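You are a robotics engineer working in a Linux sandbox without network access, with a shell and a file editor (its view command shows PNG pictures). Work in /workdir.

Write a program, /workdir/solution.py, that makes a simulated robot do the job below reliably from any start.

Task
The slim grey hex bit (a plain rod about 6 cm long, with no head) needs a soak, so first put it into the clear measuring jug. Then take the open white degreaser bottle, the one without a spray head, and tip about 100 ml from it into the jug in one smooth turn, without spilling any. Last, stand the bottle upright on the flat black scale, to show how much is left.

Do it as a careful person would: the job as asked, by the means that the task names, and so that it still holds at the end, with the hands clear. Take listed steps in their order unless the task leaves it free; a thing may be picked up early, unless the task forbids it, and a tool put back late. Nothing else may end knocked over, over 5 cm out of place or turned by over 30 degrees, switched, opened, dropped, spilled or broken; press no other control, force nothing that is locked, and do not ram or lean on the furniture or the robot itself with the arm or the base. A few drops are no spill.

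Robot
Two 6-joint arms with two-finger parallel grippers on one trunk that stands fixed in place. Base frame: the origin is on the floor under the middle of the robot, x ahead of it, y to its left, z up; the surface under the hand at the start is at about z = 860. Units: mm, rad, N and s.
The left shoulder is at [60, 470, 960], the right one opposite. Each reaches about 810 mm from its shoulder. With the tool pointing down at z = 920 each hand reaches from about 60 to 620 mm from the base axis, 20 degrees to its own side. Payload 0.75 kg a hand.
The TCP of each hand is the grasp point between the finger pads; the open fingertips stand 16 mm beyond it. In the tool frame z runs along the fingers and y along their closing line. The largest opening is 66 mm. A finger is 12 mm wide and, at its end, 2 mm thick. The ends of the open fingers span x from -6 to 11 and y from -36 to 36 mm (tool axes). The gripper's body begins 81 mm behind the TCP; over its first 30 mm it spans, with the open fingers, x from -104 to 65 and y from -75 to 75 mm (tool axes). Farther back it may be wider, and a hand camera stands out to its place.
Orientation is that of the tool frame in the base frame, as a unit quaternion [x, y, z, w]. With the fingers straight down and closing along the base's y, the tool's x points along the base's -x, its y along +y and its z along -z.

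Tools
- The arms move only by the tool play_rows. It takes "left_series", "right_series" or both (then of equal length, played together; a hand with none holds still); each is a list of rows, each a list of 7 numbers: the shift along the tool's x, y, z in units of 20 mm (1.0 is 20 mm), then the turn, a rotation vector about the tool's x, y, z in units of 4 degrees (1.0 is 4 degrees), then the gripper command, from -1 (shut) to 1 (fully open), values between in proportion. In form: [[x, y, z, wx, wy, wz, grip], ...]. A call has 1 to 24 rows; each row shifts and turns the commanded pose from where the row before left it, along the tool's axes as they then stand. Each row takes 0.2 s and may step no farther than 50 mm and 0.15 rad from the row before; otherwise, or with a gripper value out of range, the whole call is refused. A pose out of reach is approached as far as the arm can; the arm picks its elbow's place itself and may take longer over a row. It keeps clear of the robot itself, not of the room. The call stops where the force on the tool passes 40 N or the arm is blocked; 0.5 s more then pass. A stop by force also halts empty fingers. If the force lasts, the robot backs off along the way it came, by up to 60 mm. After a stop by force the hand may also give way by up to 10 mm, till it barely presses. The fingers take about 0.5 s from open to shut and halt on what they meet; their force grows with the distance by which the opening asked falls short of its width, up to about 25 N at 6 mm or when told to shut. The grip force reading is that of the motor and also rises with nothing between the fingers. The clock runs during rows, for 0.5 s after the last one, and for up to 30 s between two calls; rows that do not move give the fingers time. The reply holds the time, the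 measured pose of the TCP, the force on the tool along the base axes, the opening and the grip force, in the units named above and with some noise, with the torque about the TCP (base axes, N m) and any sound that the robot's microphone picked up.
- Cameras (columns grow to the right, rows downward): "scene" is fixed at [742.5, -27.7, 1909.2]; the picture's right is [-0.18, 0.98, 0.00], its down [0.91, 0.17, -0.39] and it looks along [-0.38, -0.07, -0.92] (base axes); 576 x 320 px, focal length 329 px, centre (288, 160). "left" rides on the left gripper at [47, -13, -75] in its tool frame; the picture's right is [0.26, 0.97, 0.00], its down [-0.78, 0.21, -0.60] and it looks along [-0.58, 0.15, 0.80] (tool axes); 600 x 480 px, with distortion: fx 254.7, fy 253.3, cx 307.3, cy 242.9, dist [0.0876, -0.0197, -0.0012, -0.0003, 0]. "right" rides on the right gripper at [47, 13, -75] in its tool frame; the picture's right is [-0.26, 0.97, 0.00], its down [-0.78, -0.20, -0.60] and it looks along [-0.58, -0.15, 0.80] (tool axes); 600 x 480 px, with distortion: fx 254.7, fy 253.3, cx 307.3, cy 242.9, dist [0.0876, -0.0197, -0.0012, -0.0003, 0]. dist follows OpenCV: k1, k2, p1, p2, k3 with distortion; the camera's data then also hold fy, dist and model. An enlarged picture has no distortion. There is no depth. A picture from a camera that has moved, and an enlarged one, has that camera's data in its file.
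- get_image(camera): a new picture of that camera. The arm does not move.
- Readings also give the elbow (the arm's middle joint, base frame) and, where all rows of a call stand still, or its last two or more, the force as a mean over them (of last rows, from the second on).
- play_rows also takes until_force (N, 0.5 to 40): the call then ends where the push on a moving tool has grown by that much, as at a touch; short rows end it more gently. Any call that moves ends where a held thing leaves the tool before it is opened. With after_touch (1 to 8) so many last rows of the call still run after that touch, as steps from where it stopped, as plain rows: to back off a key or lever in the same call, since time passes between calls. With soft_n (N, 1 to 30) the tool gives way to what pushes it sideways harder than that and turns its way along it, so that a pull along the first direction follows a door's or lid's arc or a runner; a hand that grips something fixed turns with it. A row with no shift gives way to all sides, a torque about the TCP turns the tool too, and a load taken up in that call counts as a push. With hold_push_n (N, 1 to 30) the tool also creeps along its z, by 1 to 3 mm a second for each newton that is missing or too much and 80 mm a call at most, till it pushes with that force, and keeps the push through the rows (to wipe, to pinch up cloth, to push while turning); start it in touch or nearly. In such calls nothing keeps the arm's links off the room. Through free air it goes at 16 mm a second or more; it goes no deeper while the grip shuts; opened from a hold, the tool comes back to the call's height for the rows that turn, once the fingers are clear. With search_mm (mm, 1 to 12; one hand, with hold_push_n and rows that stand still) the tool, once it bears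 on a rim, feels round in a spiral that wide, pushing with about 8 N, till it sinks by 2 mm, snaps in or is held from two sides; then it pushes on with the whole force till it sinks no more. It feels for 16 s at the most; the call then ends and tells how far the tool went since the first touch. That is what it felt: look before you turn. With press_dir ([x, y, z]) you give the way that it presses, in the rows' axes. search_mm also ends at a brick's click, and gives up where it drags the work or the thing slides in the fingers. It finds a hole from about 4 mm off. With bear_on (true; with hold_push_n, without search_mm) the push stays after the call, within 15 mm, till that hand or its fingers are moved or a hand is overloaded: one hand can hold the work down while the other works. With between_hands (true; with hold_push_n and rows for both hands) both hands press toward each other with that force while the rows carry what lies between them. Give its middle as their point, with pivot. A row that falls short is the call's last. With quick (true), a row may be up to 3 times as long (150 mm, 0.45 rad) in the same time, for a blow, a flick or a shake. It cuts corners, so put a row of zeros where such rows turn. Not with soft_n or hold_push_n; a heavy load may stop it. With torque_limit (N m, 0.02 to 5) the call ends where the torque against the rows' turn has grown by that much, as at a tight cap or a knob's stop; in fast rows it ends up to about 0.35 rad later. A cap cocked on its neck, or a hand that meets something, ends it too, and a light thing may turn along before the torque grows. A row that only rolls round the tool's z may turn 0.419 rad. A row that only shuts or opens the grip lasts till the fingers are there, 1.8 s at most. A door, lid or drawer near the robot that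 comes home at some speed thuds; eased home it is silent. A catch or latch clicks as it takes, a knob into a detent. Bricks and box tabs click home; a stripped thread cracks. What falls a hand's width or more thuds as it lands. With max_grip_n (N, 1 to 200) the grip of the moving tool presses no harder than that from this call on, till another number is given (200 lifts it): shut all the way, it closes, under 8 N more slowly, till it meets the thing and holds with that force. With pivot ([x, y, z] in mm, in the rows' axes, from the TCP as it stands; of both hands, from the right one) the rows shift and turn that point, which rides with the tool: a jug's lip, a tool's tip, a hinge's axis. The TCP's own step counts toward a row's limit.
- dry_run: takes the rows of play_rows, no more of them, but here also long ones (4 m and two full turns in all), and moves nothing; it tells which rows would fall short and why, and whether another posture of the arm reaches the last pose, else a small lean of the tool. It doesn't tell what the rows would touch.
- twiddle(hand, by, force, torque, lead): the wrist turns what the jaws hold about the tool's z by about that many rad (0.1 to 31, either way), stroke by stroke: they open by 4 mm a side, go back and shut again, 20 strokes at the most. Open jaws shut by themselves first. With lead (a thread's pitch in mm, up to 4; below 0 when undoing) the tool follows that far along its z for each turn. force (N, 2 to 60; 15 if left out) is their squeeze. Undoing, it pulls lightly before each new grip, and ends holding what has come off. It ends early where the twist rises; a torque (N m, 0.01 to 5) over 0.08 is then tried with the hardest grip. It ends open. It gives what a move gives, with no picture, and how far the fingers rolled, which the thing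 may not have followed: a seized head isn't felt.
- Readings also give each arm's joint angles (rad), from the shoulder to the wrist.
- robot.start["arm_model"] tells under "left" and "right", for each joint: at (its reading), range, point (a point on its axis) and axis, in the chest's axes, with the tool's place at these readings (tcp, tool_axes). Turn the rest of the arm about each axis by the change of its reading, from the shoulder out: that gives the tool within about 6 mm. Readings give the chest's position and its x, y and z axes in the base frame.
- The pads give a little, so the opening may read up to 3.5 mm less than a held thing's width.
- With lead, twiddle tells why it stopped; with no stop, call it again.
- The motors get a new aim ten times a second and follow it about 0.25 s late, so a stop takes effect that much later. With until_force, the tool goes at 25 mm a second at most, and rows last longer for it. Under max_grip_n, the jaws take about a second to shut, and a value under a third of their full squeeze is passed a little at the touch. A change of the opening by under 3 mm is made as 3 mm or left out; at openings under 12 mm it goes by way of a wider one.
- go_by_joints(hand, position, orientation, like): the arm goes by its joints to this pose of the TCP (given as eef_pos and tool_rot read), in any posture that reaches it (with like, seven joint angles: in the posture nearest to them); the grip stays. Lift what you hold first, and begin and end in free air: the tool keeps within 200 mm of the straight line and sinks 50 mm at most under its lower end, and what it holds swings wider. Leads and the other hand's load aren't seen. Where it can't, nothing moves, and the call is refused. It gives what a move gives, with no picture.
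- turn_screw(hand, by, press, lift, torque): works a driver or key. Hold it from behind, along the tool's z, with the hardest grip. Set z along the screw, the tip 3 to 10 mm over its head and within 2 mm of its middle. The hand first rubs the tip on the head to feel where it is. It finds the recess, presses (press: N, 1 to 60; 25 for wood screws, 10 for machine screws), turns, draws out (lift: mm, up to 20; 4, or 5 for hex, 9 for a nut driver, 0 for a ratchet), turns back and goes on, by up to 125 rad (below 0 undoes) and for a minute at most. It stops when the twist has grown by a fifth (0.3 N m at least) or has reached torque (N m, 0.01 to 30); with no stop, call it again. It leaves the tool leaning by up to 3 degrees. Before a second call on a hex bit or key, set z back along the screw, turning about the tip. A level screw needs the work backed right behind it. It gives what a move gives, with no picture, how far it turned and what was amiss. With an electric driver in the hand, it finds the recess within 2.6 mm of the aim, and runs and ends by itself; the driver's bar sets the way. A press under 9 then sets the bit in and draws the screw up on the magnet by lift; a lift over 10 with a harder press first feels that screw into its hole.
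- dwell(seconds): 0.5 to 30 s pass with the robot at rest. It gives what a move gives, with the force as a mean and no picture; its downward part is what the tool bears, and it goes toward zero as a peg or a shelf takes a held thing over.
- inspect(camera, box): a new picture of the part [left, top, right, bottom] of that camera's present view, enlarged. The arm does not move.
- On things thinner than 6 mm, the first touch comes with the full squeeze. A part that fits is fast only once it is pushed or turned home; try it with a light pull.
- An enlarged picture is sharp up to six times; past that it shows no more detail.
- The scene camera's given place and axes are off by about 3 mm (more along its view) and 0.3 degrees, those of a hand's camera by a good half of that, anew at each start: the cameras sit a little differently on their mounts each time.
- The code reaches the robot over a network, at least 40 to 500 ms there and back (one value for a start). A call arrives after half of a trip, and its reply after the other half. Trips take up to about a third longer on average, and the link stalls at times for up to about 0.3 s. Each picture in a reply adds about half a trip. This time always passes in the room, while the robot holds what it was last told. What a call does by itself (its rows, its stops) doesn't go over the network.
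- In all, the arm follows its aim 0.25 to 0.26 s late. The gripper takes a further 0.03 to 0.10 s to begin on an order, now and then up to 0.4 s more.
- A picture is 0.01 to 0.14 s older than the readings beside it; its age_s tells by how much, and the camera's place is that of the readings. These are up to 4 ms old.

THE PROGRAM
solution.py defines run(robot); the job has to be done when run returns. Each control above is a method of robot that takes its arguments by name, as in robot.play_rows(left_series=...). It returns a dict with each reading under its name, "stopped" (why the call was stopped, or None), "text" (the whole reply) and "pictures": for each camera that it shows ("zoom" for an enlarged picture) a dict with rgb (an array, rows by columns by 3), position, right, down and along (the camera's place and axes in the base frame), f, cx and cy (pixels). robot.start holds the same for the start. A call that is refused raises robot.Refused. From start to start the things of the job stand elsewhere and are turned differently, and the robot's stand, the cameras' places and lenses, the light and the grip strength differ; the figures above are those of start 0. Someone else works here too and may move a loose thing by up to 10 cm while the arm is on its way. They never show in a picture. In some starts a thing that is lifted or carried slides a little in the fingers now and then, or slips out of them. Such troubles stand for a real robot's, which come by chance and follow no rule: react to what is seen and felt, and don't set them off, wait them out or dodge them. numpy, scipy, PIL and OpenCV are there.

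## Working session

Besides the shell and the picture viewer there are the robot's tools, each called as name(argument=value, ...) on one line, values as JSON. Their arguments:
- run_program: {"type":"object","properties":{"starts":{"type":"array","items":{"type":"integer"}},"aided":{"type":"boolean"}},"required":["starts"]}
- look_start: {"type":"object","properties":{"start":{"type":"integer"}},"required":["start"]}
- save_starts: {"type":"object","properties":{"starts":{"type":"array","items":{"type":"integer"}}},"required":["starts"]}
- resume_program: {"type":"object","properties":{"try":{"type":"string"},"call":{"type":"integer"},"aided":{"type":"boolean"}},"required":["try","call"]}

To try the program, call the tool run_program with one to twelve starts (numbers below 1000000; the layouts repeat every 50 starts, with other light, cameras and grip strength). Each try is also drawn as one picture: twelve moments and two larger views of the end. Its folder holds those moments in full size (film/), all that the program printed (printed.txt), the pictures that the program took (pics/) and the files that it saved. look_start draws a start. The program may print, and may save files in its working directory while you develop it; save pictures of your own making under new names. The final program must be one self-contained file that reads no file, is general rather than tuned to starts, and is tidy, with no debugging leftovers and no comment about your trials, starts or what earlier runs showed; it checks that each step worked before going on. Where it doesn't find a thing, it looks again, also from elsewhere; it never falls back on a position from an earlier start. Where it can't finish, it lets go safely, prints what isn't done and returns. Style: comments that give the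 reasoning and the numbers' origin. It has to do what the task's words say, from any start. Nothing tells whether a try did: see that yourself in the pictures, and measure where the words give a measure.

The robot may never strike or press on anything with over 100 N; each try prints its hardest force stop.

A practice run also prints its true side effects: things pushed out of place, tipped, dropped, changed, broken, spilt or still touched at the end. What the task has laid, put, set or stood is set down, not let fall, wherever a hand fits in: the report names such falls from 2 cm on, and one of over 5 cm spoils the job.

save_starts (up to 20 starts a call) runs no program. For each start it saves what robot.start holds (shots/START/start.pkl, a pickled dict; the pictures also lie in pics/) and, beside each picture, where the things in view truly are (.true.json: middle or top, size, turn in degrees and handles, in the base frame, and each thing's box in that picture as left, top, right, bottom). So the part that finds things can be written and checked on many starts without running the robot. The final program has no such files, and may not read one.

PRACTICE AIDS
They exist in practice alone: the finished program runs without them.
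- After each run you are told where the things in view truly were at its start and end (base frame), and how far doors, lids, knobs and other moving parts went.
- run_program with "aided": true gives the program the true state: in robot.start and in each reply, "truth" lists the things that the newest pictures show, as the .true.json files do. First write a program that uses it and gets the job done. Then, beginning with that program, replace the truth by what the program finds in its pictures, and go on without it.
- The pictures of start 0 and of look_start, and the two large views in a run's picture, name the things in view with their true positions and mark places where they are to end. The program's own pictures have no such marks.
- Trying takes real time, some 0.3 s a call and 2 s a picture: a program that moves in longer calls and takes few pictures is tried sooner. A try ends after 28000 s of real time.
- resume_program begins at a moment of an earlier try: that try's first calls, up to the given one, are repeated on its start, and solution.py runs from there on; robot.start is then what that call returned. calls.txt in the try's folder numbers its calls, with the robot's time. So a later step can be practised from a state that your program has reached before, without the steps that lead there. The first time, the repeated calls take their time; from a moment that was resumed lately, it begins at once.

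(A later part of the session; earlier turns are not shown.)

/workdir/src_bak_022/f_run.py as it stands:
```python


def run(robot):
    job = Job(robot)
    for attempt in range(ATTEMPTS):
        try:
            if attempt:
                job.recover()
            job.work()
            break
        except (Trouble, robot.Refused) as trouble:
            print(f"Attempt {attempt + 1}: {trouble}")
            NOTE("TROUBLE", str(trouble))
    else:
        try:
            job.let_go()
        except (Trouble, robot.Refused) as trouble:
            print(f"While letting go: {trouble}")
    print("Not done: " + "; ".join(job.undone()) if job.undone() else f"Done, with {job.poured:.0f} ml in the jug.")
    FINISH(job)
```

```bash
cd /workdir; cat src/d_room.py
```

```text
# ------------------------------------------------------------------------------- keeping clear

CLUTTER = 50.0  # the small parts on the bench are no higher
CAMERA_AT = np.array([47.0, 13.0, -75.0])  # on the right hand, in tool axes; mirrored on the left
CAMERA_LOOKS = np.array([-0.58, -0.15, 0.80])


def box_points(low, high, spacing=14):
    """Points on the faces of a box, close enough that nothing on the bench fits between them."""
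    lines = [np.linspace(a, b, 2 + int((b - a) / spacing)) for a, b in zip(low, high)]
    points = np.stack(np.meshgrid(*lines), -1).reshape(-1, 3)
    return points[np.any((points == low) | (points == high), axis=1)]


# Rail, motor, cable bracket and the camera (on either side), in tool axes, measured in pictures.
HAND_BODY = np.concatenate([box_points(*box) for box in (
    ((-20, -75, -96), (29, 75, -71)), ((-40, -20, -130), (8, 20, -96)),
    ((-112, -25, -135), (-65, 25, -92)), ((34, -26, -90), (62, 26, -62)))])
# Slices of a finger: z, lowest and highest x, thickness.
FINGER = np.array([(16, -2, 8, 3), (0, -7, 11, 10), (-14, -12, 14, 17), (-30, -18, 22, 22),
                   (-42, -24, 27, 27), (-55, -27, 27, 28)], float)
BOTTLE_SKIN = np.concatenate([ring(bottle_radius(z), z, 14)[0] for z in (*range(2, 135, 14), 140, 155, 172, 188)])


def finger_points(gap):
    return np.array([(x, side * (gap / 2 + out), z) for z, low, high, thick in FINGER
                     for x in (low, (low + high) / 2, high) for out in (0, thick) for side in (1, -1)])


def arm_balls(arm, joints, carried):
    """Centres and radii of balls that make up hand and arm; `carried` are more points in tool axes."""
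    elbow, wrist, tool = arm_points(arm.shoulder, joints)
    hand = place(tool, np.r_[HAND_BODY, carried])
    root = tool.at - 125 * tool.axes[..., 2]
    links = [np.moveaxis(np.linspace(a, b, n), 0, -2) for a, b, n in ((root, wrist, 5), (wrist, elbow, 12))]
    return np.concatenate([hand, *links], -2), np.r_[np.zeros(hand.shape[-2]), [30] * 5, [36] * 12]


def to_segment(radial, height, start, end):
    """The distance to a straight piece of a round body's wall."""
    dr, dz = end[0] - start[0], end[1] - start[1]
    share = np.clip(((radial - start[0]) * dr + (height - start[1]) * dz) / (dr * dr + dz * dz), 0, 1)
    return np.hypot(radial - start[0] - share * dr, height - start[1] - share * dz)


def to_box(points, low, high):
    return norm(np.maximum(np.maximum(low - points, points - high), 0))


# An obstacle is a function that gives the distances of points from it.

def jug_obstacle(jug, hollow=False):
    def distance(points):
        local = (points - jug.at) @ jug.axes
        radial, height = norm(local[..., :2]), local[..., 2]
        wall = to_segment(radial, height, (JUG_BASE, 0), (JUG_RIM, JUG_HEIGHT)) - 1
        handle = to_box(local, np.array([JUG_RIM - 4, -JUG_HANDLE_HALF, 25]),
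                        np.array([JUG_HANDLE_END, JUG_HANDLE_HALF, 135]))
        if hollow:
            return np.minimum(wall, handle)
        inside = radial < JUG_BASE + (JUG_RIM - JUG_BASE) * height / JUG_HEIGHT
        spout = to_box(local, np.array([-JUG_SPOUT_END, -12, 120]), np.array([-JUG_BASE, 12, JUG_HEIGHT]))
        return np.minimum(np.where(inside, height - JUG_HEIGHT, wall), np.minimum(handle, spout))
    return distance


def bottle_obstacle(bottle):
    corners = [(BOTTLE_RADIUS, 0), (BOTTLE_RADIUS, 132), (FLANGE_RADIUS, 164), (FLANGE_RADIUS, BOTTLE_HEIGHT),
               (0, BOTTLE_HEIGHT)]

    def distance(points):
        radial, height = norm((points - bottle.at)[..., :2]), points[..., 2] - bottle.at[2]
        wall = np.min([to_segment(radial, height, a, b) for a, b in zip(corners, corners[1:])], 0)
        return np.where(radial < bottle_radius(height), -wall, wall)
    return distance


def balls_obstacle(centres, radii):
    """The other arm, or all that it sweeps; 15 mm more, as the robot shuns its own parts."""
    tree = cKDTree(centres.reshape(-1, 3))
    sizes = np.r_[np.broadcast_to(radii, centres.shape[:-1]).ravel(), 0]

    def distance(points):
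        gaps, nearest = tree.query(points, distance_upper_bound=130)
        return gaps - sizes[nearest] - 15
    return distance


def floor_obstacle(height):
    return lambda points: points[..., 2] - BENCH - height


def far_side_obstacle(scale):
    """Tall things stand behind the scale, and the camera's mast stands at the robot's middle."""
    return lambda points: np.minimum(scale.at[0] + 135 - points[..., 0], norm(points[..., :2]) - 90)


def clearance(arm, joints, carried, obstacles):
    """For each posture, the least distance of hand, arm and load from the obstacles."""
    centres, radii = arm_balls(arm, joints, carried)
    return np.min([(obstacle(centres) - radii).min(-1) for obstacle in obstacles], 0)


def joint_path(*stations):
    """Evenly through the given postures, in steps that move the hand by about a centimetre."""
    return np.concatenate([np.linspace(a, b, 2 + int(norm((b - a) * [50, 50, 35, 20, 20, 10])))
                           for a, b in zip(stations, stations[1:])])


def free_way(arm, start, goal, carried, obstacles):
    """A path between two postures that keeps 30 mm clear, or near a tight end no less than that end
    does; or None. Trial steps, most of them upward, branch out from both ends until two branches meet."""
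    ends = np.array([start, goal])
    room, places = clearance(arm, ends, carried, obstacles)[:, None], arm.tool(ends).at[:, None]

    def clear(a, b):
        path = joint_path(a, b)
        needed = (room - 2 + norm(arm.tool(path).at - places) / 15).min(0)
        return np.all(clearance(arm, path, carried, obstacles) > np.minimum(needed, 30))

    random, trees, branch = np.random.default_rng(0), ([[start]], [[goal]]), [start]
    for trial in range(1500):
        own, facing = trees[trial % 2], trees[1 - trial % 2]
        if trial:
            branch = own[random.integers(len(own))]
            step = random.uniform(0.05, 1) * random.normal([0, -0.3, 0, 0, 0, 0], [0.2, 0.2, 0.25, 0.3, 0.3, 0.3])
            branch = branch + [branch[-1] + step]
            if not (arm.reaches(branch[-1], 0.02) and clear(*branch[-2:])):
                continue
            own.append(branch)
        nearest = min(facing, key=lambda other: norm(other[-1] - branch[-1]) + other[-1][1])
        if clear(branch[-1], nearest[-1]):
            stations = (branch + nearest[::-1])[::-1 if trial % 2 else 1]
            for k in range(len(stations) - 2, 0, -1):  # leaves out the corners that are not needed
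                if clear(stations[k - 1], stations[k + 1]):
                    del stations[k]
            return joint_path(*stations)
    return None


def combinations(**choices):
    """Every combination of the choices, as one array for each."""
    return [grid.ravel() for grid in np.meshgrid(*choices.values(), indexing="ij")]


def viewpoints(arm, eyes, target, obstacles):
    """Postures with the camera at one of the eyes and the target in the part of the picture that the
    fingers leave free, the best first."""
    mirror = np.array([1, -1 if arm.side == "left" else 1, 1])
    index, swing, pitch, roll = combinations(
        index=np.arange(len(eyes)), swing=np.radians(np.arange(-180, 180, 20)),
        pitch=np.radians([0, 15, 30, 45, 60, 75, 90]), roll=(0, np.pi))
    axes = tool_axes(heading_of(target - arm.shoulder) + swing, pitch, roll)
    sight = np.einsum("ni,nij->nj", unit(target - eyes[index]), axes)
    joints = arm.solve(Pose(eyes[index] - axes @ (CAMERA_AT * mirror), axes))
    off = np.degrees(np.arccos(sight @ unit(CAMERA_LOOKS * mirror + [0.15, 0, 0.1])))
    fit = arm.reaches(joints, 0.12) & (off < 17)
    if not fit.any():
        return []
    gaps = clearance(arm, joints[fit], finger_points(FULL_GAP), obstacles)
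    merit = np.minimum(gaps, 25) - off[fit] / 3 - norm(joints[fit] - PARKED)
    return [joints[fit][k] for k in np.argsort(-merit) if gaps[k] > 10]


# ------------------------------------------------------------------------ ways to hold and move

BIT_OPENING = 28.0  # 8 mm to spare on each side of the bit, and narrow enough for the jug
Grip = namedtuple("Grip", "arm path held")  # the path ends at the thing; held is its pose in tool axes
HELD_GAPS = {"bit": (6, 15), "bottle": (22, 31)}  # their widths, less what the pads give


def relative(pose, frame):
    return Pose((pose.at - frame.at) @ frame.axes, frame.axes.T @ pose.axes)


def tool_for(poses, held):
    """The tool poses that bring a held thing to the given poses."""
    axes = poses.axes @ held.axes.T
    return Pose(poses.at - axes @ held.at, axes)


def bit_load(held):
    """Points on the bit and on the fingers, as these are when they have let it go."""
    return np.r_[finger_points(20), place(held, box_points((-BIT_LENGTH / 2, -6, 0), (BIT_LENGTH / 2, 6, BIT_THICKNESS)))]


def bit_grips(arm, bit, obstacles):
    """The best grips across the bit with the fingertips on the bench, as (merit, grip). The tool may
    lean along the bit, for reach and to keep its wide rail away from the jug and the bottle."""
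    flip, swing, pitch, roll, cant, along = combinations(
        flip=(0, np.pi), swing=np.radians([0, -12, 12, -24, 24]), pitch=np.radians([90, 75, 62, 48]),
        roll=(0, np.pi), cant=np.radians([0, -12, 12]), along=(-18, 0, 18))
    heading = heading_of(bit.axes[:, 0]) + flip
    axes = turn(level(heading) * cant[:, None]) @ tool_axes(heading + swing, pitch, roll)
    fingers = finger_points(BIT_OPENING)
    at = bit.at + along[:, None] * level(heading) - axes @ [3, 0, 11]  # the middle of the pads' ends
    at[:, 2] = BENCH - (axes[:, 2] @ fingers.T).min(1)
    backs = np.linspace(70, 0, 8)[:, None]
    paths = arm.solve(Pose(at[:, None] - backs * axes[:, None, :, 2], axes[:, None].repeat(len(backs), 1)))
    under_body = at[:, 2] - BENCH + (axes[:, 2] @ HAND_BODY.T).min(1)
    grips = []
    for k in np.flatnonzero(arm.reaches(paths).all(1) & (under_body > 10)):
        gap = clearance(arm, paths[k, ::2][::-1], fingers, obstacles).min()
        gap = min(gap, clearance(arm, paths[k, -1], fingers, obstacles))
        # Leaning, and gripping the near end, lets the bit hang deepest in the jug.
        hang = np.cos(pitch[k]) * (BIT_LENGTH / 2 - along[k])
        merit = min(gap, 25) + min(under_body[k], 25) / 3 + hang / 8 - 20 * abs(swing[k]) - 35 * abs(cant[k])
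        if gap > 4 + 6 * arm.caution and arm.can_follow(paths[k]):
            lying = Pose(bit.at, about(2, heading[k] + swing[k]))  # the pads turn it into line with them
            grips.append((merit, Grip(arm, paths[k], relative(lying, Pose(at[k], axes[k])))))
    return sorted(grips, key=lambda grip: -grip[0])[:6]


def way_into_jug(grip, jug, obstacles):
    """A path from over the jug straight down into it, as deep as the hand fits; or None."""
    arm, carried = grip.arm, bit_load(grip.held)
    swing, pitch, aside, ahead = combinations(swing=np.radians(np.arange(-180, 180, 20)), pitch=np.radians([90, 80, 68, 58]),
                                              aside=(0, -12, 12), ahead=(0, 12))
    radial = heading_of(jug.at - arm.shoulder)
    axes = turn(level(radial + np.pi / 2) * (pitch - np.pi / 2)[:, None]) @ tool_axes(radial + swing, np.pi / 2, 0)
    middle = jug.at + aside[:, None] * axes[..., 0] * [1, 1, 0] + ahead[:, None] * level(radial)
    lowest = (axes[:, 2] @ carried.T).min(1)
    obstacles = obstacles + [jug_obstacle(jug, hollow=True)]
    for depth in (52, 38, 22, 5):
        heights = np.linspace(JUG_HEIGHT + 25 - lowest, JUG_HEIGHT - depth, 14).T[..., None]
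        paths = arm.solve(Pose(middle[:, None] + heights * UP, axes[:, None].repeat(14, 1)))
        usable = np.flatnonzero(arm.reaches(paths).all(1))
        if len(usable):
            gaps = clearance(arm, paths[usable][:, [4, 7, 10, 13]], carried, obstacles).min(1)
            best = np.argmax(np.minimum(gaps, 16) - 2 * np.abs(swing[usable]))
            if gaps[best] > 11 and arm.can_follow(paths[usable[best]]):
                return paths[usable[best]]
    return None


# The bottle is 70 mm wide and the jaws open 66, so it is taken by the neck, from the side and with
# the camera on top. The pads go between the ring (172 mm up) and the lip (188 mm), so that they
# lie flat and stay dry. A pose of the held bottle has its x along the tool's heading.
NECK_GRIP_HEIGHT = 179.3
PAD_FLAT = 8.5, 16.0  # along the tool's z; farther in, the pads fall away
NECK_IN_TOOL = np.array([2.5, 0.0, 11.0])
CARRY_HEIGHT = CLUTTER + 15
# The heading is given as a swing from the line to the shoulder. Its sign cannot change while the
# bottle is held: at no swing a joint would have to pass its stop.
SWINGS = np.radians([25, 18, 35, 48, 62])
Hold = namedtuple("Hold", "arm sign pitch")
Goal = namedtuple("Goal", "hold pose pour post", defaults=(None, None))  # for a pour: whence it is watched
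Trip = namedtuple("Trip", "goal start route")


def neck_hold(hold):
    """The bottle's pose in the tool's axes."""
    axes = tool_axes(0.0, hold.pitch, np.pi)
    return relative(Pose(np.zeros(3), np.eye(3)), Pose(NECK_GRIP_HEIGHT * UP - axes @ NECK_IN_TOOL, axes))


def upright(arm, feet, swings):
    return Pose(feet, about(2, heading_of(feet - arm.shoulder) + swings))


def swing_of(arm, bottle):
    return heading_of(bottle.axes[:, 0] @ about(2, heading_of(bottle.at - arm.shoulder)))


def lifted(bottle, height=CARRY_HEIGHT):
    return Pose(np.r_[bottle.at[:2], BENCH + height], bottle.axes)


def bottle_load(held):
    return np.r_[finger_points(2 * NECK_RADIUS), place(held, BOTTLE_SKIN)]


def drawn_back(tool, by=75):
    return shifted(tool, -by * tool.axes[:, 2])


def standing_poses(hold, foot, obstacles):
    """The poses in which the hand can take the bottle from that spot or leave it there, the best first."""
    arm, held, options = hold.arm, neck_hold(hold), []
    for swing in hold.sign * SWINGS:
        bottle = upright(arm, foot, swing)
        path = arm.solve(between(drawn_back(tool_for(bottle, held)), tool_for(bottle, held)))
        above = arm.solve(tool_for(lifted(bottle), held))
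        if arm.can_follow(path) and arm.reaches(above):
            gap = clearance(arm, path, finger_points(FULL_GAP), obstacles).min()
            if gap > 9 + 11 * arm.caution:
                options.append((min(gap, 30) + 50 * min(above[2], 1.05), bottle))  # room, and a bent elbow
    return [bottle for _, bottle in sorted(options, key=lambda option: -option[0])]


def carry_route(hold, start, end, obstacles, edge):
    """The upright bottle's poses from above one pose to above another: straight if that is clear,
    else with the least detour, and only as the last resort high enough to pass over the jug.
    With full caution its foot stays over the bench, whose near edge is at that x."""
    arm, held, a, b = hold.arm, neck_hold(hold), lifted(start).at, lifted(end).at
    across, rise = np.cross(UP, unit(b - a)), (JUG_HEIGHT + 35 - CARRY_HEIGHT) * UP
    routes = [[a, b]] + [[a, a + share * (b - a) + side * across, b]
                         for side in (50, -50, 100, -100, 160, -160, 230, -230) for share in (0.5, 0.2, 0.8)]
    routes += [[a, a + first * (b - a) + rise, a + last * (b - a) + rise, b] for first, last in ((0, 1), (0, 0.6), (0.4, 1))]
    for corners in routes:
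        feet = np.concatenate([np.linspace(p, q, 4 + int(norm(q - p) / 12)) for p, q in zip(corners, corners[1:])])
        if arm.caution == 1 and feet[:, 0].min() < min(edge + 20, a[0] - 1):
            continue
        route = upright(arm, feet, np.linspace(swing_of(arm, start), swing_of(arm, end), len(feet)))
        path = arm.solve(tool_for(route, held))
        if arm.can_follow(path[3:], 0.04):  # the start itself has been reached, or was checked
            gaps = clearance(arm, path, bottle_load(held), obstacles)
            if gaps.min() > max(min(18, gaps[0] - 3, gaps[-1] - 3), min(6, gaps[0] - 1)):
                return route
    return None


# Pouring: the bottle starts upright beside the jug and turns about the tool's heading, so that its
# weight bears on the pads' faces and cannot twist it between them.
Pour = namedtuple("Pour", "jug heading side")
STEEPEST = np.radians(108)
# Tilts in degrees, and the mouth's distance from the jug's axis and its height at each. The flank
# keeps 2 cm from the rim. The mouth ends short of the middle, as the stream carries on, and so high
# that the gripper's rail, then on end, just clears the rim.
POUR_WAY = np.array([(0, 128, BOTTLE_HEIGHT + CARRY_HEIGHT), (30, 78, 252), (45, 42, 249), (56, 18, 243),
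                     (70, 15, 230), (90, 15, 220)]).T
# The share of the tilt after each row. The turn fits into one call, so that it never halts: it goes
# by about 7 degrees a row while nothing can run out, and eases through the last 10. The way back
# cuts the stream at once.
TIP_PACE = np.interp(np.arange(23), [0, 2, 11, 14, 17, 22], [3, 7.3, 7.3, 3, 1.3, 0.6])
BACK_PACE = np.interp(np.arange(23), [0, 1, 17, 22], [3, 5, 5, 1])
TIP_SHARES, BACK_SHARES = np.cumsum(TIP_PACE) / TIP_PACE.sum(), 1 - np.cumsum(BACK_PACE) / BACK_PACE.sum()


def pouring(pour, tilts):
    """The bottle's poses at these tilts."""
    tilts = np.asarray(tilts, float)[..., None]
    toward = level(pour.heading + pour.side * np.pi / 2)
    short, height = (np.interp(np.degrees(tilts), POUR_WAY[0], column) for column in POUR_WAY[1:])
    mouth = pour.jug.at - short * toward + height * UP
    axes = turn(np.cross(UP, toward) * tilts) @ about(2, pour.heading)
    return Pose(mouth - BOTTLE_HEIGHT * axes[..., 2], axes)


def pours(hold, jug, obstacles):
    """The pours that can be made with this hold, as (clearance, pour, the arm's whole path)."""
    arm, held = hold.arm, neck_hold(hold)
    for swing, side in itertools.product(hold.sign * np.radians([20, 30, 42, 55, 70]), (1, -1)):
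        pour = Pour(jug, heading_of(jug.at - arm.shoulder) + swing, side)
        path = arm.solve(tool_for(pouring(pour, np.linspace(0, STEEPEST, 30)), held))
        if arm.can_follow(path, 0.09) and swing_of(arm, pouring(pour, 0.0)) * hold.sign > 0:
            gap = clearance(arm, path, bottle_load(held), obstacles).min()
            if gap > 10:
                yield gap, pour, path


def watch_posts(watcher, jug, obstacles):
    """The postures from which a hand sees the jug's foot from the side, and not through the handle."""
    heading, distance, height = combinations(heading=np.radians(np.arange(0, 360, 15)),
                                             distance=(190, 240, 290), height=(100, 135))
    eyes = jug.at + distance[:, None] * level(heading) + height[:, None] * UP
    return viewpoints(watcher, eyes[level(heading) @ jug.axes[:, 0] < 0.85], jug.at + 40 * UP,
                      obstacles + [floor_obstacle(CLUTTER)])


def post_for(pour, sweep, watcher, posts):
    """The best of the posts that is clear of all that the pour sweeps, with no bottle in its view; or None."""
    toward_bottle = unit(pouring(pour, 0.0).at - pour.jug.at)
    for post in posts:
        if unit(watcher.tool(post).at - pour.jug.at) @ toward_bottle < 0.5:
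            if clearance(watcher, post, finger_points(FULL_GAP), [sweep]) > 25:
                return post
    return None
```

```bash
cd /workdir; sed -n 1,340p src/e_job.py
```

```text
# -------------------------------------------------------------------------------------- the job

FINDERS = {"bit": find_bit, "jug": find_jug, "scale": find_scale, "bottle": find_bottle}
WANTED, TOLERANCE = 100.0, 25.0  # ml
LAST_FLOW = 12.0  # ml/s as the jug gets its share: slow enough to time, and a degree less still leaves a stream
CUT_OFF = 0.3  # s for which the stream runs on after the order to turn back has arrived
MENISCUS = 19.0  # ml by which a calm pool reads too high, as its edge climbs 2.5 mm up the wall
ATTEMPTS = 15


def area_round(pose, half):
    return pose.at[:2] - half, pose.at[:2] + half


def free_of_fingers(view, arm):
    points = finger_points(arm.gap)
    points = points[points[:, 2] > -45]  # the part in front of the hand's camera
    return uncovered(view, *(place(arm.pose, points[points[:, 1] * side > 0]) for side in (1, -1)))


def camera_error(view, arm):
    """How far a hand's camera sits from its given place, by where the fingers show in it; or None."""
    fits = [fit_edges(view, lambda eye: finger_outline(arm.gap), shifted(arm.pose, arm.pose.axes @ [x, y, 0]),
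                      (2, 2, 2, 0, 0, 0), reach=2) for x, y in itertools.product((0, -2, 2), repeat=2)]
    fingers, share = max(fits, key=lambda fit: fit[1])
    NOTE("mount", (arm.pose.at - fingers.at) @ fingers.axes, share)
    return (arm.pose.at - fingers.at) @ fingers.axes if share > 0.6 else None


class Job:
    def __init__(self, robot):
        self.robot = robot
        self.arms = [Arm(robot, "left"), Arm(robot, "right")]
        self.scene = View(robot.start["pictures"]["scene"])
        self.map = None
        self.things = {}  # where each thing last stood
        self.holding = None  # the name of the thing that a hand holds now
        self.grip = None  # and the grip on it
        self.hold = None  # for the bottle, the kind of grip as well
        self.bit_was_over_jug = self.bit_is_in = False
        self.first_fill = self.fill = None  # ml in the bottle at the outset and now, if known
        self.regrips = 0
        self.poured = 0.0  # ml in the jug
        self.bottle_was_set_on_pan = self.bottle_is_weighed = False

    def work(self):
        """Does whatever is still to do, from a fresh look at the bench."""
        self.survey()
        for arm in self.arms:
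            self.calibrate(arm)
        if not self.bit_is_in:
            self.put_bit_in_jug()
        if self.poured < WANTED - TOLERANCE and self.fill is None:
            # After a pour that seemed short, the bottle's own level decides whether to add more.
            self.fill = self.measure_fill()
            self.first_fill = self.first_fill or self.fill
            self.poured = max(self.first_fill - self.fill, 0)
        if self.poured < WANTED - TOLERANCE:
            self.pour()
        self.stand_bottle_on_scale()

    def undone(self):
        steps = {"the bit is not in the jug": self.bit_is_in,
                 f"the jug holds {self.poured:.0f} ml": abs(self.poured - WANTED) <= TOLERANCE,
                 "the bottle is not on the scale": self.bottle_is_weighed}
        return [words for words, done in steps.items() if not done]

    # ---- looking

    def zoom(self, camera, box):
        return self.robot.inspect(camera=camera, box=box)["pictures"]["zoom"]

    def scene_zoom(self, point, radius):
        return View(self.zoom("scene", self.scene.box_round(point, radius)))

    def hand_zoom(self, arm, view, point, radius):
        return arm.view(self.zoom(arm.side, view.box_round(point, radius)))

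    def look(self, arm):
        """A picture from a hand, which also corrects where the hand is believed to be."""
        picture = self.robot.get_image(camera=arm.side)["pictures"][arm.side]
        if arm.mount is None:
            arm.mount = camera_error(arm.view(picture), arm)
        view = arm.view(picture)
        found = self.map.locate(view, 0.4 if arm.sightings else 1.0)
        NOTE("look", arm.side, *((found[0], np.degrees(turn_of(found[1]))) if found else ("NOT LOCATED",)))
        LOOK(self, arm, view, found)
        if found is not None:
            shift, rotation = found
            pose = arm.pose
            arm.sighted_at(Pose(view.at + shift + rotation @ (pose.at - view.at), rotation @ pose.axes))
        return arm.view(picture)

    def overview(self):
        """The work area through the scene camera's zoom, with the arms out of the way."""
        for arm in self.arms:
            self.park(arm)
        whole = View(self.robot.get_image(camera="scene")["pictures"]["scene"])
        wanted, size = whole.project(Sheet(*WORK_AREA, 30).points()), whole.size // 3 + [10, 6]
        corners = itertools.product(*(np.linspace(0, end, 3).astype(int) for end in whole.size - size))
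        return stitch(whole, [View(self.zoom("scene", [*map(int, corner), *map(int, corner + size)]))
                              for corner in corners
                              if np.all((wanted > corner) & (wanted < corner + size), -1).sum() > 5])

    def survey(self):
        """Maps the bench and finds the things; the hands look for what the scene camera misses."""
        overview = self.overview()
        self.map = BenchMap(overview)
        seek_bit = not self.bit_is_in and self.holding != "bit"
        missing = self.find_all(overview, [name for name in FINDERS if name != "bit" or seek_bit])
        for heading, arm in itertools.product((0.75, 1.15, 0.4), self.arms):
            if missing:
                missing = self.find_all(self.look_from_above(arm, heading), missing)
                self.park(arm)
        if missing == ["bit"] and self.bit_was_over_jug:
            self.bit_is_in = True  # against the jug's wall it is hard to make out, and it lies nowhere else
        elif missing:
            raise Trouble("could not find the " + " or the ".join(missing))
        elif seek_bit:
            self.bit_is_in = self.is_in_jug(self.things["bit"])

    def find(self, name, view, area):
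        """The thing's pose, or None. The bottle may stand on the scale as well as on the bench."""
        if name == "bottle" and "scale" in self.things:
            scale = self.things["scale"]
            bottle = find_bottle(view, area_round(scale, 130), SCALE_TOP)
            if bottle is not None and np.all(np.abs(relative(bottle, scale).at[:2]) < SCALE_HALF):
                return bottle
        return FINDERS[name](view, area)

    def find_all(self, view, names):
        """Notes the named things that the view shows, and returns the other names."""
        missing = []
        for name in names:
            pose = self.find(name, view, WORK_AREA)
            if pose is None:
                missing.append(name)
            else:
                self.things[name] = pose
        return missing

    def is_in_jug(self, bit):
        return bit is not None and norm(bit.at - self.things["jug"].at) < JUG_BASE

    def look_from_above(self, arm, heading, posture=LOOKING_DOWN):
        """A look at the bench from above everything on it, turned inward by the heading."""
        self.travel(arm, (posture + [heading, 0, 0, 0, 0, 0]) * (MIRROR if arm.side == "left" else 1))
        return self.look(arm)

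    def calibrate(self, arm):
        """Before a hand goes near anything. It takes two unlike postures to tell the joints' errors
        from the shoulder's; for the second the tool is level, as it is for the bottle."""
        for heading, posture in itertools.product((0.8, 1.1, 0.55), (LOOKING_DOWN, LOOKING_AHEAD)):
            if len(arm.sightings) < 2:
                self.look_from_above(arm, heading, posture)
        self.park(arm)
        if len(arm.sightings) < 2:
            raise Trouble(f"the {arm.side} hand's camera does not recognise the bench")

    def still_there(self, name, view):
        """Whether the view shows the thing; it is trouble if it shows it in a new place."""
        known = self.things[name]
        CHECK(name, view, known)
        if name != "bit" and shows_in_place(view, known, {"jug": jug_outline, "bottle": bottle_outline}[name]):
            return True
        seen = self.find(name, view, area_round(known, 170))
        if seen is None:
            return False
        if norm((seen.at - known.at)[:2]) > 10:
            self.things[name] = seen
            raise Trouble(f"the {name} is no longer where it was")
        return True

    def seen_from_above(self, name):
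        return self.still_there(name, self.scene_zoom(self.things[name].at + 70 * UP, 200))

    def check_tall_things(self, but=None):
        for name in ("jug", "bottle"):
            if name not in (but, self.holding):
                self.seen_from_above(name)

    def confirm(self, name, hand_view):
        """Just before a hand closes in on a thing: it has to be seen, and its tall neighbours unmoved."""
        self.check_tall_things(but=name)
        if not (self.still_there(name, hand_view) or self.seen_from_above(name)):
            raise Trouble(f"the {name} is not to be seen")

    # ---- moving

    def other(self, arm):
        return self.arms[1 - self.arms.index(arm)]

    def obstacles(self, arm, but=()):
        """All that an arm has to avoid while the other is parked, but the named things and the one in hand."""
        found = [balls_obstacle(*arm_balls(self.other(arm), PARKED, finger_points(FULL_GAP)))]
        for name, shape in (("jug", jug_obstacle), ("bottle", bottle_obstacle), ("scale", far_side_obstacle)):
            if name in self.things and name not in but and name != self.holding:
                found.append(shape(self.things[name]))
        return found

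    def plan(self, search):
        """What a search finds; if it finds nothing, it is repeated with ever less room to spare."""
        for caution in (1.0, 0.6, 0.3, 0.1):
            for arm in self.arms:
                arm.caution = caution
            if (found := search()) is not None:
                NOTE("caution", caution)
                return found
        return None

    def load(self, arm):
        """Points on the fingers and on what they hold, in tool axes."""
        if self.holding is None or self.grip.arm is not arm:
            return finger_points(arm.gap)
        return {"bit": bit_load, "bottle": bottle_load}[self.holding](self.grip.held)

    def travel(self, arm, goal):
        """A free move. A hand that has not yet been located stays over all that can stand here."""
        arm.back_out()
        other = self.other(arm)
        obstacles = [balls_obstacle(*arm_balls(other, other.joints, self.load(other))), *self.obstacles(arm)[1:],
                     floor_obstacle(CLUTTER - 20 if arm.sightings else BOTTLE_HEIGHT)]
        path = free_way(arm, arm.joints, goal, self.load(arm), obstacles)
        if path is None:
            raise Trouble(f"the {arm.side} arm finds no free way")
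        arm.follow(path, 30)

    def park(self, arm):
        if np.abs(PARKED - arm.joints).max() > 0.15:
            self.travel(arm, PARKED)

    def recover(self):
        """After trouble: finds out what is still held, stands the bottle down and frees the hands."""
        if self.holding:
            self.grip.arm.grip(0)
            if not HELD_GAPS[self.holding][0] < self.grip.arm.gap < HELD_GAPS[self.holding][1]:
                self.holding = None
        if self.holding == "bottle":
            self.park(self.other(self.grip.arm))
            self.stand_bottle_aside(self.held_pose().at)
        for arm in self.arms:
            if self.holding and self.grip.arm is arm:
                arm.back_out()
            else:
                arm.grip(min(arm.gap + 12, FULL_GAP))
                arm.back_out()
                arm.grip(FULL_GAP)

    def let_go(self):
        """The end of a job that could not be finished: nothing stays in the hands."""
        self.recover()
        if self.holding == "bit":
            self.put_bit_back()
        for arm in self.arms:
            self.park(arm)

    def check_held(self):
        low, high = HELD_GAPS[self.holding]
        if not low < self.grip.arm.gap < high:
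            lost, self.holding = self.holding, None
            raise Trouble(f"the {lost} is not in the fingers")

    # ---- the bit

    def into_jug(self, grip):
        return way_into_jug(grip, self.things["jug"], self.obstacles(grip.arm, but=["jug"]))

    def put_bit_in_jug(self):
        path = self.take_bit() if self.holding is None else self.plan(lambda: self.into_jug(self.grip))
        if path is None:
            self.put_bit_back()
            raise Trouble("the hand that has the bit no longer reaches into the jug")
        arm, jug = self.grip.arm, self.things["jug"]
        self.travel(arm, path[0])
        self.confirm("jug", self.look(arm))
        arm.way_out = arm.tool(path[0])
        arm.line_to(arm.way_out, within=3)
        self.check_held()
        self.bit_was_over_jug = True
        arm.line_to(arm.tool(path[-1]), step=10)
        self.check_held()
        arm.grip(22)
        self.holding = None
        arm.back_out()
        arm.grip(FULL_GAP)
        close = self.hand_zoom(arm, self.look(arm), jug.at, 70)
        self.park(arm)
        self.bit_is_in = self.is_in_jug(find_bit(close, area_round(jug, 75), least=0.4))
        if not self.bit_is_in:
            raise Trouble("the bit is not to be seen in the jug")

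    def bit_way(self):
        """The best grip on the bit that has a way into the jug, and that way; or None."""
        options = [option for arm in self.arms for option in bit_grips(arm, self.things["bit"], self.obstacles(arm))]
        for _, grip in sorted(options, key=lambda option: -option[0]):
            if (onward := self.into_jug(grip)) is not None:
                return grip, onward
        return None

    def take_bit(self):
        """Takes the bit and gives the way on into the jug."""
        grip, onward = self.plan(self.bit_way) or (None, None)
        if grip is None:
            away = (self.things["bottle"].at - self.things["bit"].at) * [1, 1, 0]
            if norm(away) < 110:  # the bottle stands in the hand's way
                self.stand_bottle_aside(self.things["bit"].at + 200 * unit(away))
            raise Trouble("no hand can bring the bit to the jug")
        arm = grip.arm
        above, down = arm.tool(grip.path[0]), arm.tool(grip.path[-1])
        NOTE("bit grip", arm.side, down.axes[:, 2], down.axes[:, 0])
        self.travel(arm, grip.path[0])
        self.confirm("bit", self.look(arm))
        arm.grip(BIT_OPENING)
        arm.way_out = above
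        arm.line_to(above, within=3)
        arm.line_to(shifted(down, 12 * UP), step=12, within=1.5)
        # The joints are soft: aiming 2 mm into the bench just rests the fingertips on it.
        arm.line_to(shifted(down, -2 * UP), step=4, pressing=True)
        arm.grip(0)
        NOTE("bit gap", arm.gap, arm.pose.at - down.at, arm.reading("force"))
        self.grip, self.holding = grip, "bit"
        arm.line_to(shifted(down, 12 * UP))
        arm.back_out()
        self.check_held()
        return onward

    def put_bit_back(self):
        arm, path, _ = self.grip
        self.travel(arm, path[0])
        arm.way_out = arm.pose
        arm.line_to(arm.tool(path[-1]), step=8, pressing=True)
        self.holding = None
        self.recover()

    # ---- handling the bottle

    def holds(self):
        """Every way to hold the bottle; a level tool is best, as it keeps the pads flat on the neck."""
```

```bash
cd /workdir; sed -n 341,700p src/e_job.py; cat src/f_run.py; cat dev/dbg.py
```

```text
        return [Hold(arm, sign, pitch) for pitch in (0.0, 0.2) for arm in self.arms for sign in (1, -1)]

    def stands(self, foot, holds):
        """The goals at which one of the holds has the bottle standing on that spot."""
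        return [Goal(hold, pose) for hold in holds
                for pose in standing_poses(hold, foot, self.obstacles(hold.arm, but=["bottle"]))]

    def trip(self, starts, goals):
        """The way from one of the starts to the first of the goals that has one; or None."""
        for goal, start in itertools.product(goals, starts):
            if start.hold == goal.hold:
                obstacles = self.obstacles(goal.hold.arm, but=["bottle"])
                route = carry_route(goal.hold, start.pose, goal.pose, obstacles, self.map.near_edge)
                if route is not None:
                    return Trip(goal, start.pose, route)
        return None

    def starts(self):
        """How a trip can begin, as things are now."""
        if self.holding == "bottle":
            return [Goal(self.hold, self.held_pose())]
        return self.stands(self.things["bottle"].at, self.holds())

    def free_spots(self, near):
        """Spots of bare bench with room for the bottle; near and roomy ones first."""
        sheet, bare = self.map.sheet, self.map.wood.copy()
        for name, radius in (("bit", 45), ("bottle", 50)):  # they leave their places
            if name in self.things:
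                bare |= norm(sheet.xy - self.things[name].at[:2]) < radius
        room = cv2.distanceTransform(bare.astype(np.uint8), cv2.DIST_L2, 5) * sheet.step
        points = sheet.points()
        usable = (room > BOTTLE_RADIUS + 6) & (jug_obstacle(self.things["jug"])(points + 100 * UP) > BOTTLE_RADIUS + 25)
        merit = np.where(usable, 2 * np.minimum(room, 65) - norm(points - near), -np.inf)
        return [points[cell] for cell in sheet.peaks(merit, 60, 30) if usable[cell]]

    def trips_to(self, goals):
        """One trip to one of the goals, or else two with a change of hold on a free spot; or None."""
        starts = self.starts()
        if trip := self.trip(starts, goals):
            return [trip]
        for spot in self.free_spots(np.mean([self.things[name].at for name in ("jug", "bottle")], 0)):
            stands = self.stands(spot, self.holds())
            if (onward := self.trip(stands, goals)) and (trip := self.trip(starts, stands)):
                return [trip, onward]
        return None

    def bring_bottle(self, goals):
        """Carries the bottle to one of the goals that a function lists, and gives that one."""
        trips = self.plan(lambda: self.trips_to(goals()))
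        if trips is None:
            raise Trouble("no way is found for the bottle")
        for trip in trips[:-1]:
            self.make(trip)
            self.set_down(trip.goal.pose)
        self.make(trips[-1])
        return trips[-1].goal

    def stand_bottle_aside(self, near):
        holds = [self.hold] if self.holding else self.holds()
        goals = lambda: [goal for spot in self.free_spots(near) for goal in self.stands(spot, holds)]
        self.set_down(self.bring_bottle(goals).pose)

    def make(self, trip):
        if self.holding is None:
            self.take_bottle(trip.goal.hold, trip.start)
        arm = self.grip.arm
        self.move_bottle(Pose(trip.route.at[0], trip.route.axes[0]))
        self.check_tall_things()
        arm.follow(arm.solve(tool_for(trip.route, self.grip.held)), 14)
        self.check_bottle_held()

    def measure_bottle(self, arm, view, guess):
        """The bottle's pose, tilt included, as a hand's camera sees it."""
        close, fits = self.hand_zoom(arm, view, guess.at + 150 * guess.axes[:, 2], 55), []
        for slide in (0, 5, 10):  # down through the fingers
            bottle, share = shifted(guess, -slide * guess.axes[:, 2]), 0.0
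            for picture, reach in ((view, 6), (close, 2.5)):
                bottle, share = fit_edges(picture, bottle_outline, bottle, (5, 5, 5, 0.05, 0.05, 0), reach,
                                          hinge=FLANGE_HEIGHT, free=free_of_fingers(picture, arm))
            fits.append((bottle, share))
            if share > 0.85 or self.holding != "bottle":
                break
        bottle, share = max(fits, key=lambda fit: fit[1])
        NOTE("bottle fit", bottle.at + 179 * bottle.axes[:, 2] - guess.at - 179 * guess.axes[:, 2], np.degrees(bottle.axes[:2, 2]), [f[1] for f in fits])
        if share < 0.6:
            raise Trouble(f"the bottle is not where the {arm.side} hand expects it")
        return bottle

    def take_bottle(self, hold, bottle):
        arm, held = hold.arm, neck_hold(hold)
        NOTE("take bottle", arm.side, np.degrees(swing_of(arm, bottle)), hold.pitch, bottle.at)
        outside = drawn_back(tool_for(bottle, held))
        self.park(self.other(arm))
        self.travel(arm, arm.solve(outside))
        self.confirm("bottle", self.look(arm))
        arm.way_out = outside
        # Each look from nearer corrects the last; the pads have only 1.5 mm to spare up and down.
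        for back, within in ((45, 3), (20, 1.5), (0, 1.0)):
            arm.line_to(drawn_back(tool_for(bottle, held), back), step=10, within=within)
            arm.ease()
            seen = self.measure_bottle(arm, self.look(arm), bottle)
            bottle = shifted(bottle, seen.at - bottle.at + NECK_GRIP_HEIGHT * (seen.axes[:, 2] - UP))
        for _ in range(3):
            miss = tool_for(bottle, held).at - arm.pose.at
            NOTE("neck miss", miss)
            if abs(miss[2]) < 0.9 and norm(miss) < 1.8:
                break
            arm.line_to(tool_for(bottle, held), within=0.8)
            arm.ease()
        arm.grip(2 * NECK_RADIUS + 12)  # shutting in two steps lets the pads meet the neck slowly
        arm.grip(0)
        NOTE("neck gap", arm.gap, arm.reading("grasp_force"))
        self.grip, self.hold, self.holding = Grip(arm, None, held), hold, "bottle"
        self.check_held()
        arm.way_out = None
        self.move_bottle(shifted(bottle, 14 * UP), within=5)
        self.check_bottle_held()
        if self.neck_in_tool()[0] < NECK_IN_TOOL[0] - 6:  # less than 9 mm of the neck is left between the pads
            self.set_down(bottle)
            raise Trouble("the bottle has slid in the fingers")

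    def neck_in_tool(self):
        return place(self.grip.held, NECK_GRIP_HEIGHT * UP[None])[0]

    def held_pose(self):
        tool = self.grip.arm.pose
        return Pose(tool.at + tool.axes @ self.grip.held.at, tool.axes @ self.grip.held.axes)

    def move_bottle(self, pose, **options):
        self.grip.arm.line_to(tool_for(pose, self.grip.held), **{"step": 10, **options})

    def check_bottle_held(self):
        """Sees how the bottle hangs in the fingers now."""
        self.check_held()
        arm = self.grip.arm
        view = self.look(arm)
        self.grip = self.grip._replace(held=relative(self.measure_bottle(arm, view, self.held_pose()), arm.pose))
        NOTE("held", relative(arm.pose, self.held_pose()).at, self.held_pose().at, arm.gap)
        TRUTH(self, "held")

    def set_down(self, bottle):
        """Lowers the bottle into that pose, lets go and draws the hand back."""
        arm = self.grip.arm
        if bottle.at[2] > BENCH:
            self.check_scale_under_hand()
        self.move_bottle(shifted(bottle, 16 * UP), within=2.5)
        # The soft joints turn a few mm too low into a light push. The foot is down when it stays behind.
        for depth in (6, 11, 16):
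            self.move_bottle(shifted(bottle, -depth * UP), step=4, pressing=True)
            NOTE("down", depth, self.held_pose().at - bottle.at, arm.reading("force"))
            if self.held_pose().at[2] > bottle.at[2] - depth + 3.5:
                break
        TRUTH(self, "down")
        arm.ease()
        arm.grip(2 * NECK_RADIUS + 8)
        self.things["bottle"], self.holding = bottle, None
        arm.way_out = shifted(drawn_back(arm.pose), 12 * UP)
        arm.grip(FULL_GAP)
        arm.back_out()

    # ---- the pour

    def measure_fill(self):
        """Looks in through the mouth. The steeper look shows the wall up to 105 mm, the flatter one above."""
        bottle = self.things["bottle"]
        mouth = bottle.at + BOTTLE_HEIGHT * UP
        for arm, (aside, height) in itertools.product(sorted(self.arms, key=lambda arm: norm(arm.shoulder - mouth)),
                                                      ((40, 125), (52, 105))):
            eyes = mouth + aside * level(np.arange(6) * np.pi / 3) + height * UP
            for joints in viewpoints(arm, eyes, mouth, self.obstacles(arm))[:1]:
                self.park(self.other(arm))
                self.travel(arm, joints)
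                view = self.look(arm)
                self.confirm("bottle", view)
                seen = self.measure_bottle(arm, view, bottle)
                fill = read_fill(self.hand_zoom(arm, view, mouth, 20), seen)
                DUMP("fill", self, seen)
                if fill is not None:
                    return fill
        raise Trouble("the degreaser's level is not to be seen in the bottle")

    def pour_goals(self):
        """Where a pour can begin that the other hand can watch. Best are those with a level tool; then
        those from which the same hold goes on to the scale, with room to spare and a short way."""
        jug, options = self.things["jug"], []
        posts = {arm: watch_posts(arm, jug, self.obstacles(arm, but=["bottle"])) for arm in self.arms}
        pan_goals = self.pan_goals()
        for hold in self.holds():
            arm, watcher = hold.arm, self.other(hold.arm)
            for gap, pour, path in pours(hold, jug, self.obstacles(arm, but=["bottle"])):
                sweep = balls_obstacle(*arm_balls(arm, path[::2], bottle_load(neck_hold(hold))))
                goal = Goal(hold, pouring(pour, 0.0), pour, post_for(pour, sweep, watcher, posts[watcher]))
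                if goal.post is not None:
                    cost = norm(goal.pose.at - self.things["bottle"].at) / 40 - min(gap, 20)
                    options.append(((hold.pitch, self.trip([goal], pan_goals) is None, cost), goal))
        return [goal for _, goal in sorted(options, key=lambda option: option[0])]

    def pour(self):
        hold, start, pour, post = self.bring_bottle(self.pour_goals)
        arm, watcher = hold.arm, self.other(hold.arm)
        NOTE("pour", arm.side, np.degrees(pour.heading), pour.side, self.fill)
        self.travel(watcher, post)
        watcher.ease()
        view = self.look(watcher)
        jug, share = fit_edges(view, jug_outline, pour.jug, (3, 3, 3, 0.01, 0.01, 0.02), hinge=70,
                               free=free_of_fingers(view, watcher))
        NOTE("watch", view.at - jug.at, jug.at - pour.jug.at, share)
        box = view.box_round(jug.at + 15 * UP, 62)
        gauge = lambda: read_jug(watcher.view(self.zoom(watcher.side, box)), jug)
        period = self.time_of(gauge)
        DUMP("empty", self, jug, view)
        self.check_grip_for_pouring()
        self.move_bottle(start, within=3)
        if not self.seen_from_above("jug") and share < 0.4:
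            raise Trouble("the jug is not to be seen")
        self.tip(pour, gauge, period)
        self.park(watcher)
        if self.poured < WANTED - TOLERANCE:
            raise Trouble("too little has run into the jug")

    def check_grip_for_pouring(self):
        """Off the flat of the pads the neck would roll, and a pad beyond the lip would catch the
        stream. Each fresh grip makes it likelier that the measure is off, so it is allowed more."""
        self.check_bottle_held()
        up, _, out = self.neck_in_tool()
        NOTE("neck off", up - NECK_IN_TOOL[0], out, self.grip.arm.gap)
        if max(NECK_IN_TOOL[0] - 2.6 - up, PAD_FLAT[0] - out, out - PAD_FLAT[1]) > 0.6 * self.regrips:
            self.regrips += 1
            raise Trouble("the bottle has slid in the fingers")

    def turn_bottle(self, pour, tilts):
        """Turns the bottle through the tilts, one a row, and gives the tilt that it truly comes to."""
        arm = self.grip.arm
        arm.step_through(arm.solve(tool_for(pouring(pour, tilts), self.grip.held)))
        NOTE("tilt", np.degrees(tilts[-1]), np.degrees(tilt_of(self.held_pose())),
             place(self.held_pose(), BOTTLE_HEIGHT * UP[None])[0] - place(pouring(pour, tilts[-1]), BOTTLE_HEIGHT * UP[None])[0])
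        return tilt_of(self.held_pose())

    def time_of(self, look):
        """How long a look takes. Only moves tell the time: a dwell lasts 0.5 s more than is asked,
        and its round trip is two thirds of a picture's."""
        start = self.robot.dwell(seconds=0.5)["t"]
        for _ in range(6):
            look()
        return (self.robot.dwell(seconds=0.5)["t"] - start - 1) / (6 + 2 / 3)

    def tip(self, pour, gauge, lag):
        """One turn of the bottle up to the tilt that its fill calls for, and back when the jug has its
        share. The stream is reckoned up to the moment at which the next order will reach the robot."""
        stream, self.fill = Stream(self.fill, self.poured), None
        rest = 0.25 + 2 / 3 * lag  # after the hand has come to a stand: the call's end, and a round trip
        try:
            tilt = self.turn_bottle(pour, stream.tilt_for(WANTED, LAST_FLOW) * TIP_SHARES)
            stream.run(tilt * np.r_[0, TIP_SHARES], 0.2 * len(TIP_SHARES))
            stream.run([tilt], rest)
            for _ in range(int(20 / lag)):
                self.poured, flow = stream.estimate()
                due = (WANTED - self.poured) / max(flow, 2) - CUT_OFF
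                NOTE("estimate", self.poured, flow, due, lag)
                if due < lag:
                    time.sleep(max(due, 0))
                    break
                if due > 2.7 and tilt < STEEPEST - 0.02:  # the stream would thin out and break: the turn goes on
                    before, tilt = tilt, self.turn_bottle(pour, tilt + np.array([0.005, 0.01, 0.015]))
                    stream.run([before, before, tilt, tilt], 0.85 + rest)
                stream.note(reading := gauge())
                stream.run([tilt], lag)
                NOTE("volume", reading)
                DUMP("pour", self)
                TRUTH(self, "tipped")
        finally:
            self.turn_bottle(pour, tilt_of(self.held_pose()) * BACK_SHARES)
        NOTE("right after", gauge())
        DUMP("pour", self)
        self.robot.dwell(seconds=4)  # the waves die down
        self.poured = max(gauge() - MENISCUS, 0)
        NOTE("poured", self.poured)
        DUMP("pour", self)

    # ---- the scale

    def pan(self):
        scale = self.things["scale"]
        return scale.at + PAN_AHEAD * scale.axes[:, 0] * np.sign(scale.axes[0, 0]) + SCALE_TOP * UP

    def pan_goals(self):
        """The pan's middle; at the end of an arm's reach 20 mm nearer, or at need 30."""
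        goals = []
        for hold in self.holds():
            back = (hold.arm.shoulder - self.pan()) * [1, 1, 0]
            goals += self.stands(self.pan() + unit(back) * np.clip(norm(back) - 680, 0, 32 - 12 * hold.arm.caution), [hold])
        return goals

    def check_scale_under_hand(self):
        """Hand and bottle hide part of the scale, but had it been moved, wood would show in its place."""
        scale = self.things["scale"]
        view, sheet = self.scene_zoom(scale.at, 200), Sheet(*area_round(scale, 190), 1)
        rgb, valid = sheet.lay(view, view.rgb, SCALE_TOP)
        bottle = place(self.held_pose(), BOTTLE_SKIN)  # its white flank takes on the wood's colour
        valid &= sheet.lay(view, uncovered(view, bottle), SCALE_TOP)[0] > 0.9
        inside = np.all(np.abs((sheet.points() - scale.at) @ scale.axes)[..., :2] < SCALE_HALF - 5, -1)
        bared = (wood_mask(rgb, valid, wood_tone(view)) & inside).sum()
        NOTE("scale bared", bared)
        if bared > 600:  # mm2: a shift of about a centimetre
            raise Trouble("the scale is no longer where it was")

    def stands_on_pan(self, bottle):
        """The pan is 140 mm square or more, so within 38 mm of its middle all of the foot is on it."""
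        return bottle is not None and np.all(np.abs((bottle.at - self.pan()) @ self.things["scale"].axes) < [38, 38, 9])

    def stand_bottle_on_scale(self):
        if not (self.bottle_was_set_on_pan and self.stands_on_pan(self.things["bottle"])):
            self.set_down(self.bring_bottle(self.pan_goals).pose)
            self.bottle_was_set_on_pan = True
            self.park(self.grip.arm)
        view = self.scene_zoom(self.pan() + 70 * UP, 200)
        if not self.stands_on_pan(find_bottle(view, area_round(self.things["scale"], 130), SCALE_TOP)):
            raise Trouble("the bottle is not to be seen on the scale")
        self.bottle_is_weighed = True


def run(robot):
    job = Job(robot)
    mishaps = Trouble, robot.Refused, ValueError, ArithmeticError, LookupError, cv2.error  # an odd picture can upset a fit
    for attempt in range(ATTEMPTS):
        try:
            if attempt:
                job.recover()
            job.work()
            break
        except mishaps as mishap:
            print(f"Attempt {attempt + 1}: {mishap}")
            NOTE("TROUBLE", repr(mishap))
    else:
        try:
            job.let_go()
        except mishaps as mishap:
            print(f"While letting go: {mishap}")
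    print("Not done: " + "; ".join(job.undone()) if job.undone() else f"Done, with {job.poured:.0f} ml in the jug.")
    FINISH(job)


import pickle
np.set_printoptions(precision=2,suppress=True,linewidth=200)
LOG=open('log.txt','w')
def NOTE(*a): print(*[np.round(x,2) if not isinstance(x,str) else x for x in a],file=LOG,flush=True)
def LEAD(arm,heading,short): NOTE('   lead',arm.side,'t',arm.reply['t'],heading.astype(int),(short*1000).round(),(arm.lead*1000).round().ravel())
LAST={}
_zoom=Job.zoom
def _z(self,camera,box):
    r=self.robot.inspect(camera=camera,box=box); LAST['r']=r; LAST['cam']=camera; return r['pictures']['zoom']
Job.zoom=_z
def TRUTH(job,tag):
    for t in LAST['r'].get('truth',[]):
        if t['name']=='degreaser bottle': NOTE('   truth',tag,str({k:v for k,v in t.items() if k not in('name','box','size','handles')}),job.held_pose().at+94*job.held_pose().axes[:,2])
DUMPS=[]
def DUMP(tag,job,*more):
    arm=[a for a in job.arms if a.side==LAST['cam']][0]
    DUMPS.append((tag,dict(arm.view(LAST['r']['pictures']['zoom']).__dict__),[tuple(m) if isinstance(m,Pose) else dict(m.__dict__) for m in more]))
def FINISH(job):
    pickle.dump(DUMPS,open('dumps.pkl','wb'))
    if 'scale' in job.things:
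        s=job.things['scale']; v=job.scene_zoom(s.at-85*s.axes[:,0]*np.sign(s.axes[0,0]),45); cv2.imwrite('display.png',v.rgb[...,::-1])
def CHECK(name,view,known): DUMPS.append(('check '+name,dict(view.__dict__),[tuple(known)]))
MOVES=[]
def FORCE(arm): MOVES.append(dict(side=arm.side,t=arm.reply['t'],aim=arm.solve(arm.aim),read=arm.solve(arm.read_pose),force=np.array(arm.reading('force')),moment=np.array(arm.reading('moment')),gap=arm.gap,stopped=arm.reply['stopped']))
LOOKS=[]
def LOOK(job,arm,view,found):
    pose=arm.pose; true=None
    if found is not None: true=(view.at+found[0]+found[1]@(pose.at-view.at),found[1]@pose.axes)
    LOOKS.append(dict(side=arm.side,t=arm.reply['t'],read=arm.solve(arm.read_pose),aim=arm.solve(arm.aim),believed=tuple(pose),true=true,mount=arm.mount.copy(),holding=job.holding,score=job.map.score,n=len(MOVES)))
_FIN=FINISH
def FINISH(job):
    pickle.dump((MOVES,LOOKS),open('moves.pkl','wb')); _FIN(job)
```

```bash
cd /workdir; ls runs | tail -30; cat dev/ps.sh; dev/ps.sh runs/028_* | cut -c1-200
```

```text
018_start8
019_start19
019_start4
019_start53
019_start7
020_start19
020_start7
021_start0
021_start19
021_start4
021_start53
021_start6
021_start9
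022_start123451
022_start310010
022_start424212
022_start555505
022_start70002
022_start811
022_start9008
022_start999913
023_start4
028_start103
028_start150
028_start160
028_start164
028_start2
028_start218
028_start252
028_start267
#!/bin/bash
for d in "$@"; do echo "== $d"; grep -E "^(tilt [5-9]|tilt 1|volume|estimate|poured|right after|   truth tipped|fill|TROUBLE|take|neck off|caution 0)" /workdir/runs/$d/log.txt | sed -e "s/.*'tilt': \([0-9.]*\).*/TT \1/" -e 's/^\(tilt [0-9.]* [0-9.]*\).*/\1/' -e 's/^\(fill [0-9.]* [0-9.]*\).*/\1/' -e 's/^take bottle \([a-z]* [-0-9.]* [0-9.]*\).*/take \1/' | awk '/^TT/{if(!n++)printf "%s | ",$0; next} /^estimate/{printf "(%.0f/%.0f) ",$2,$3; lag=$5; due=$4; next} /^volume/{printf "%.0f ",$2; next} /^poured/{printf "lag %s due %s %s | ",lag,due,$0; n=0; next} /TROUBLE/{printf "\n   %s\n   ",substr($0,1,120); next} {printf "%s | ",$0} END{print ""}'; donebash: dev/ps.sh: Permission denied
```

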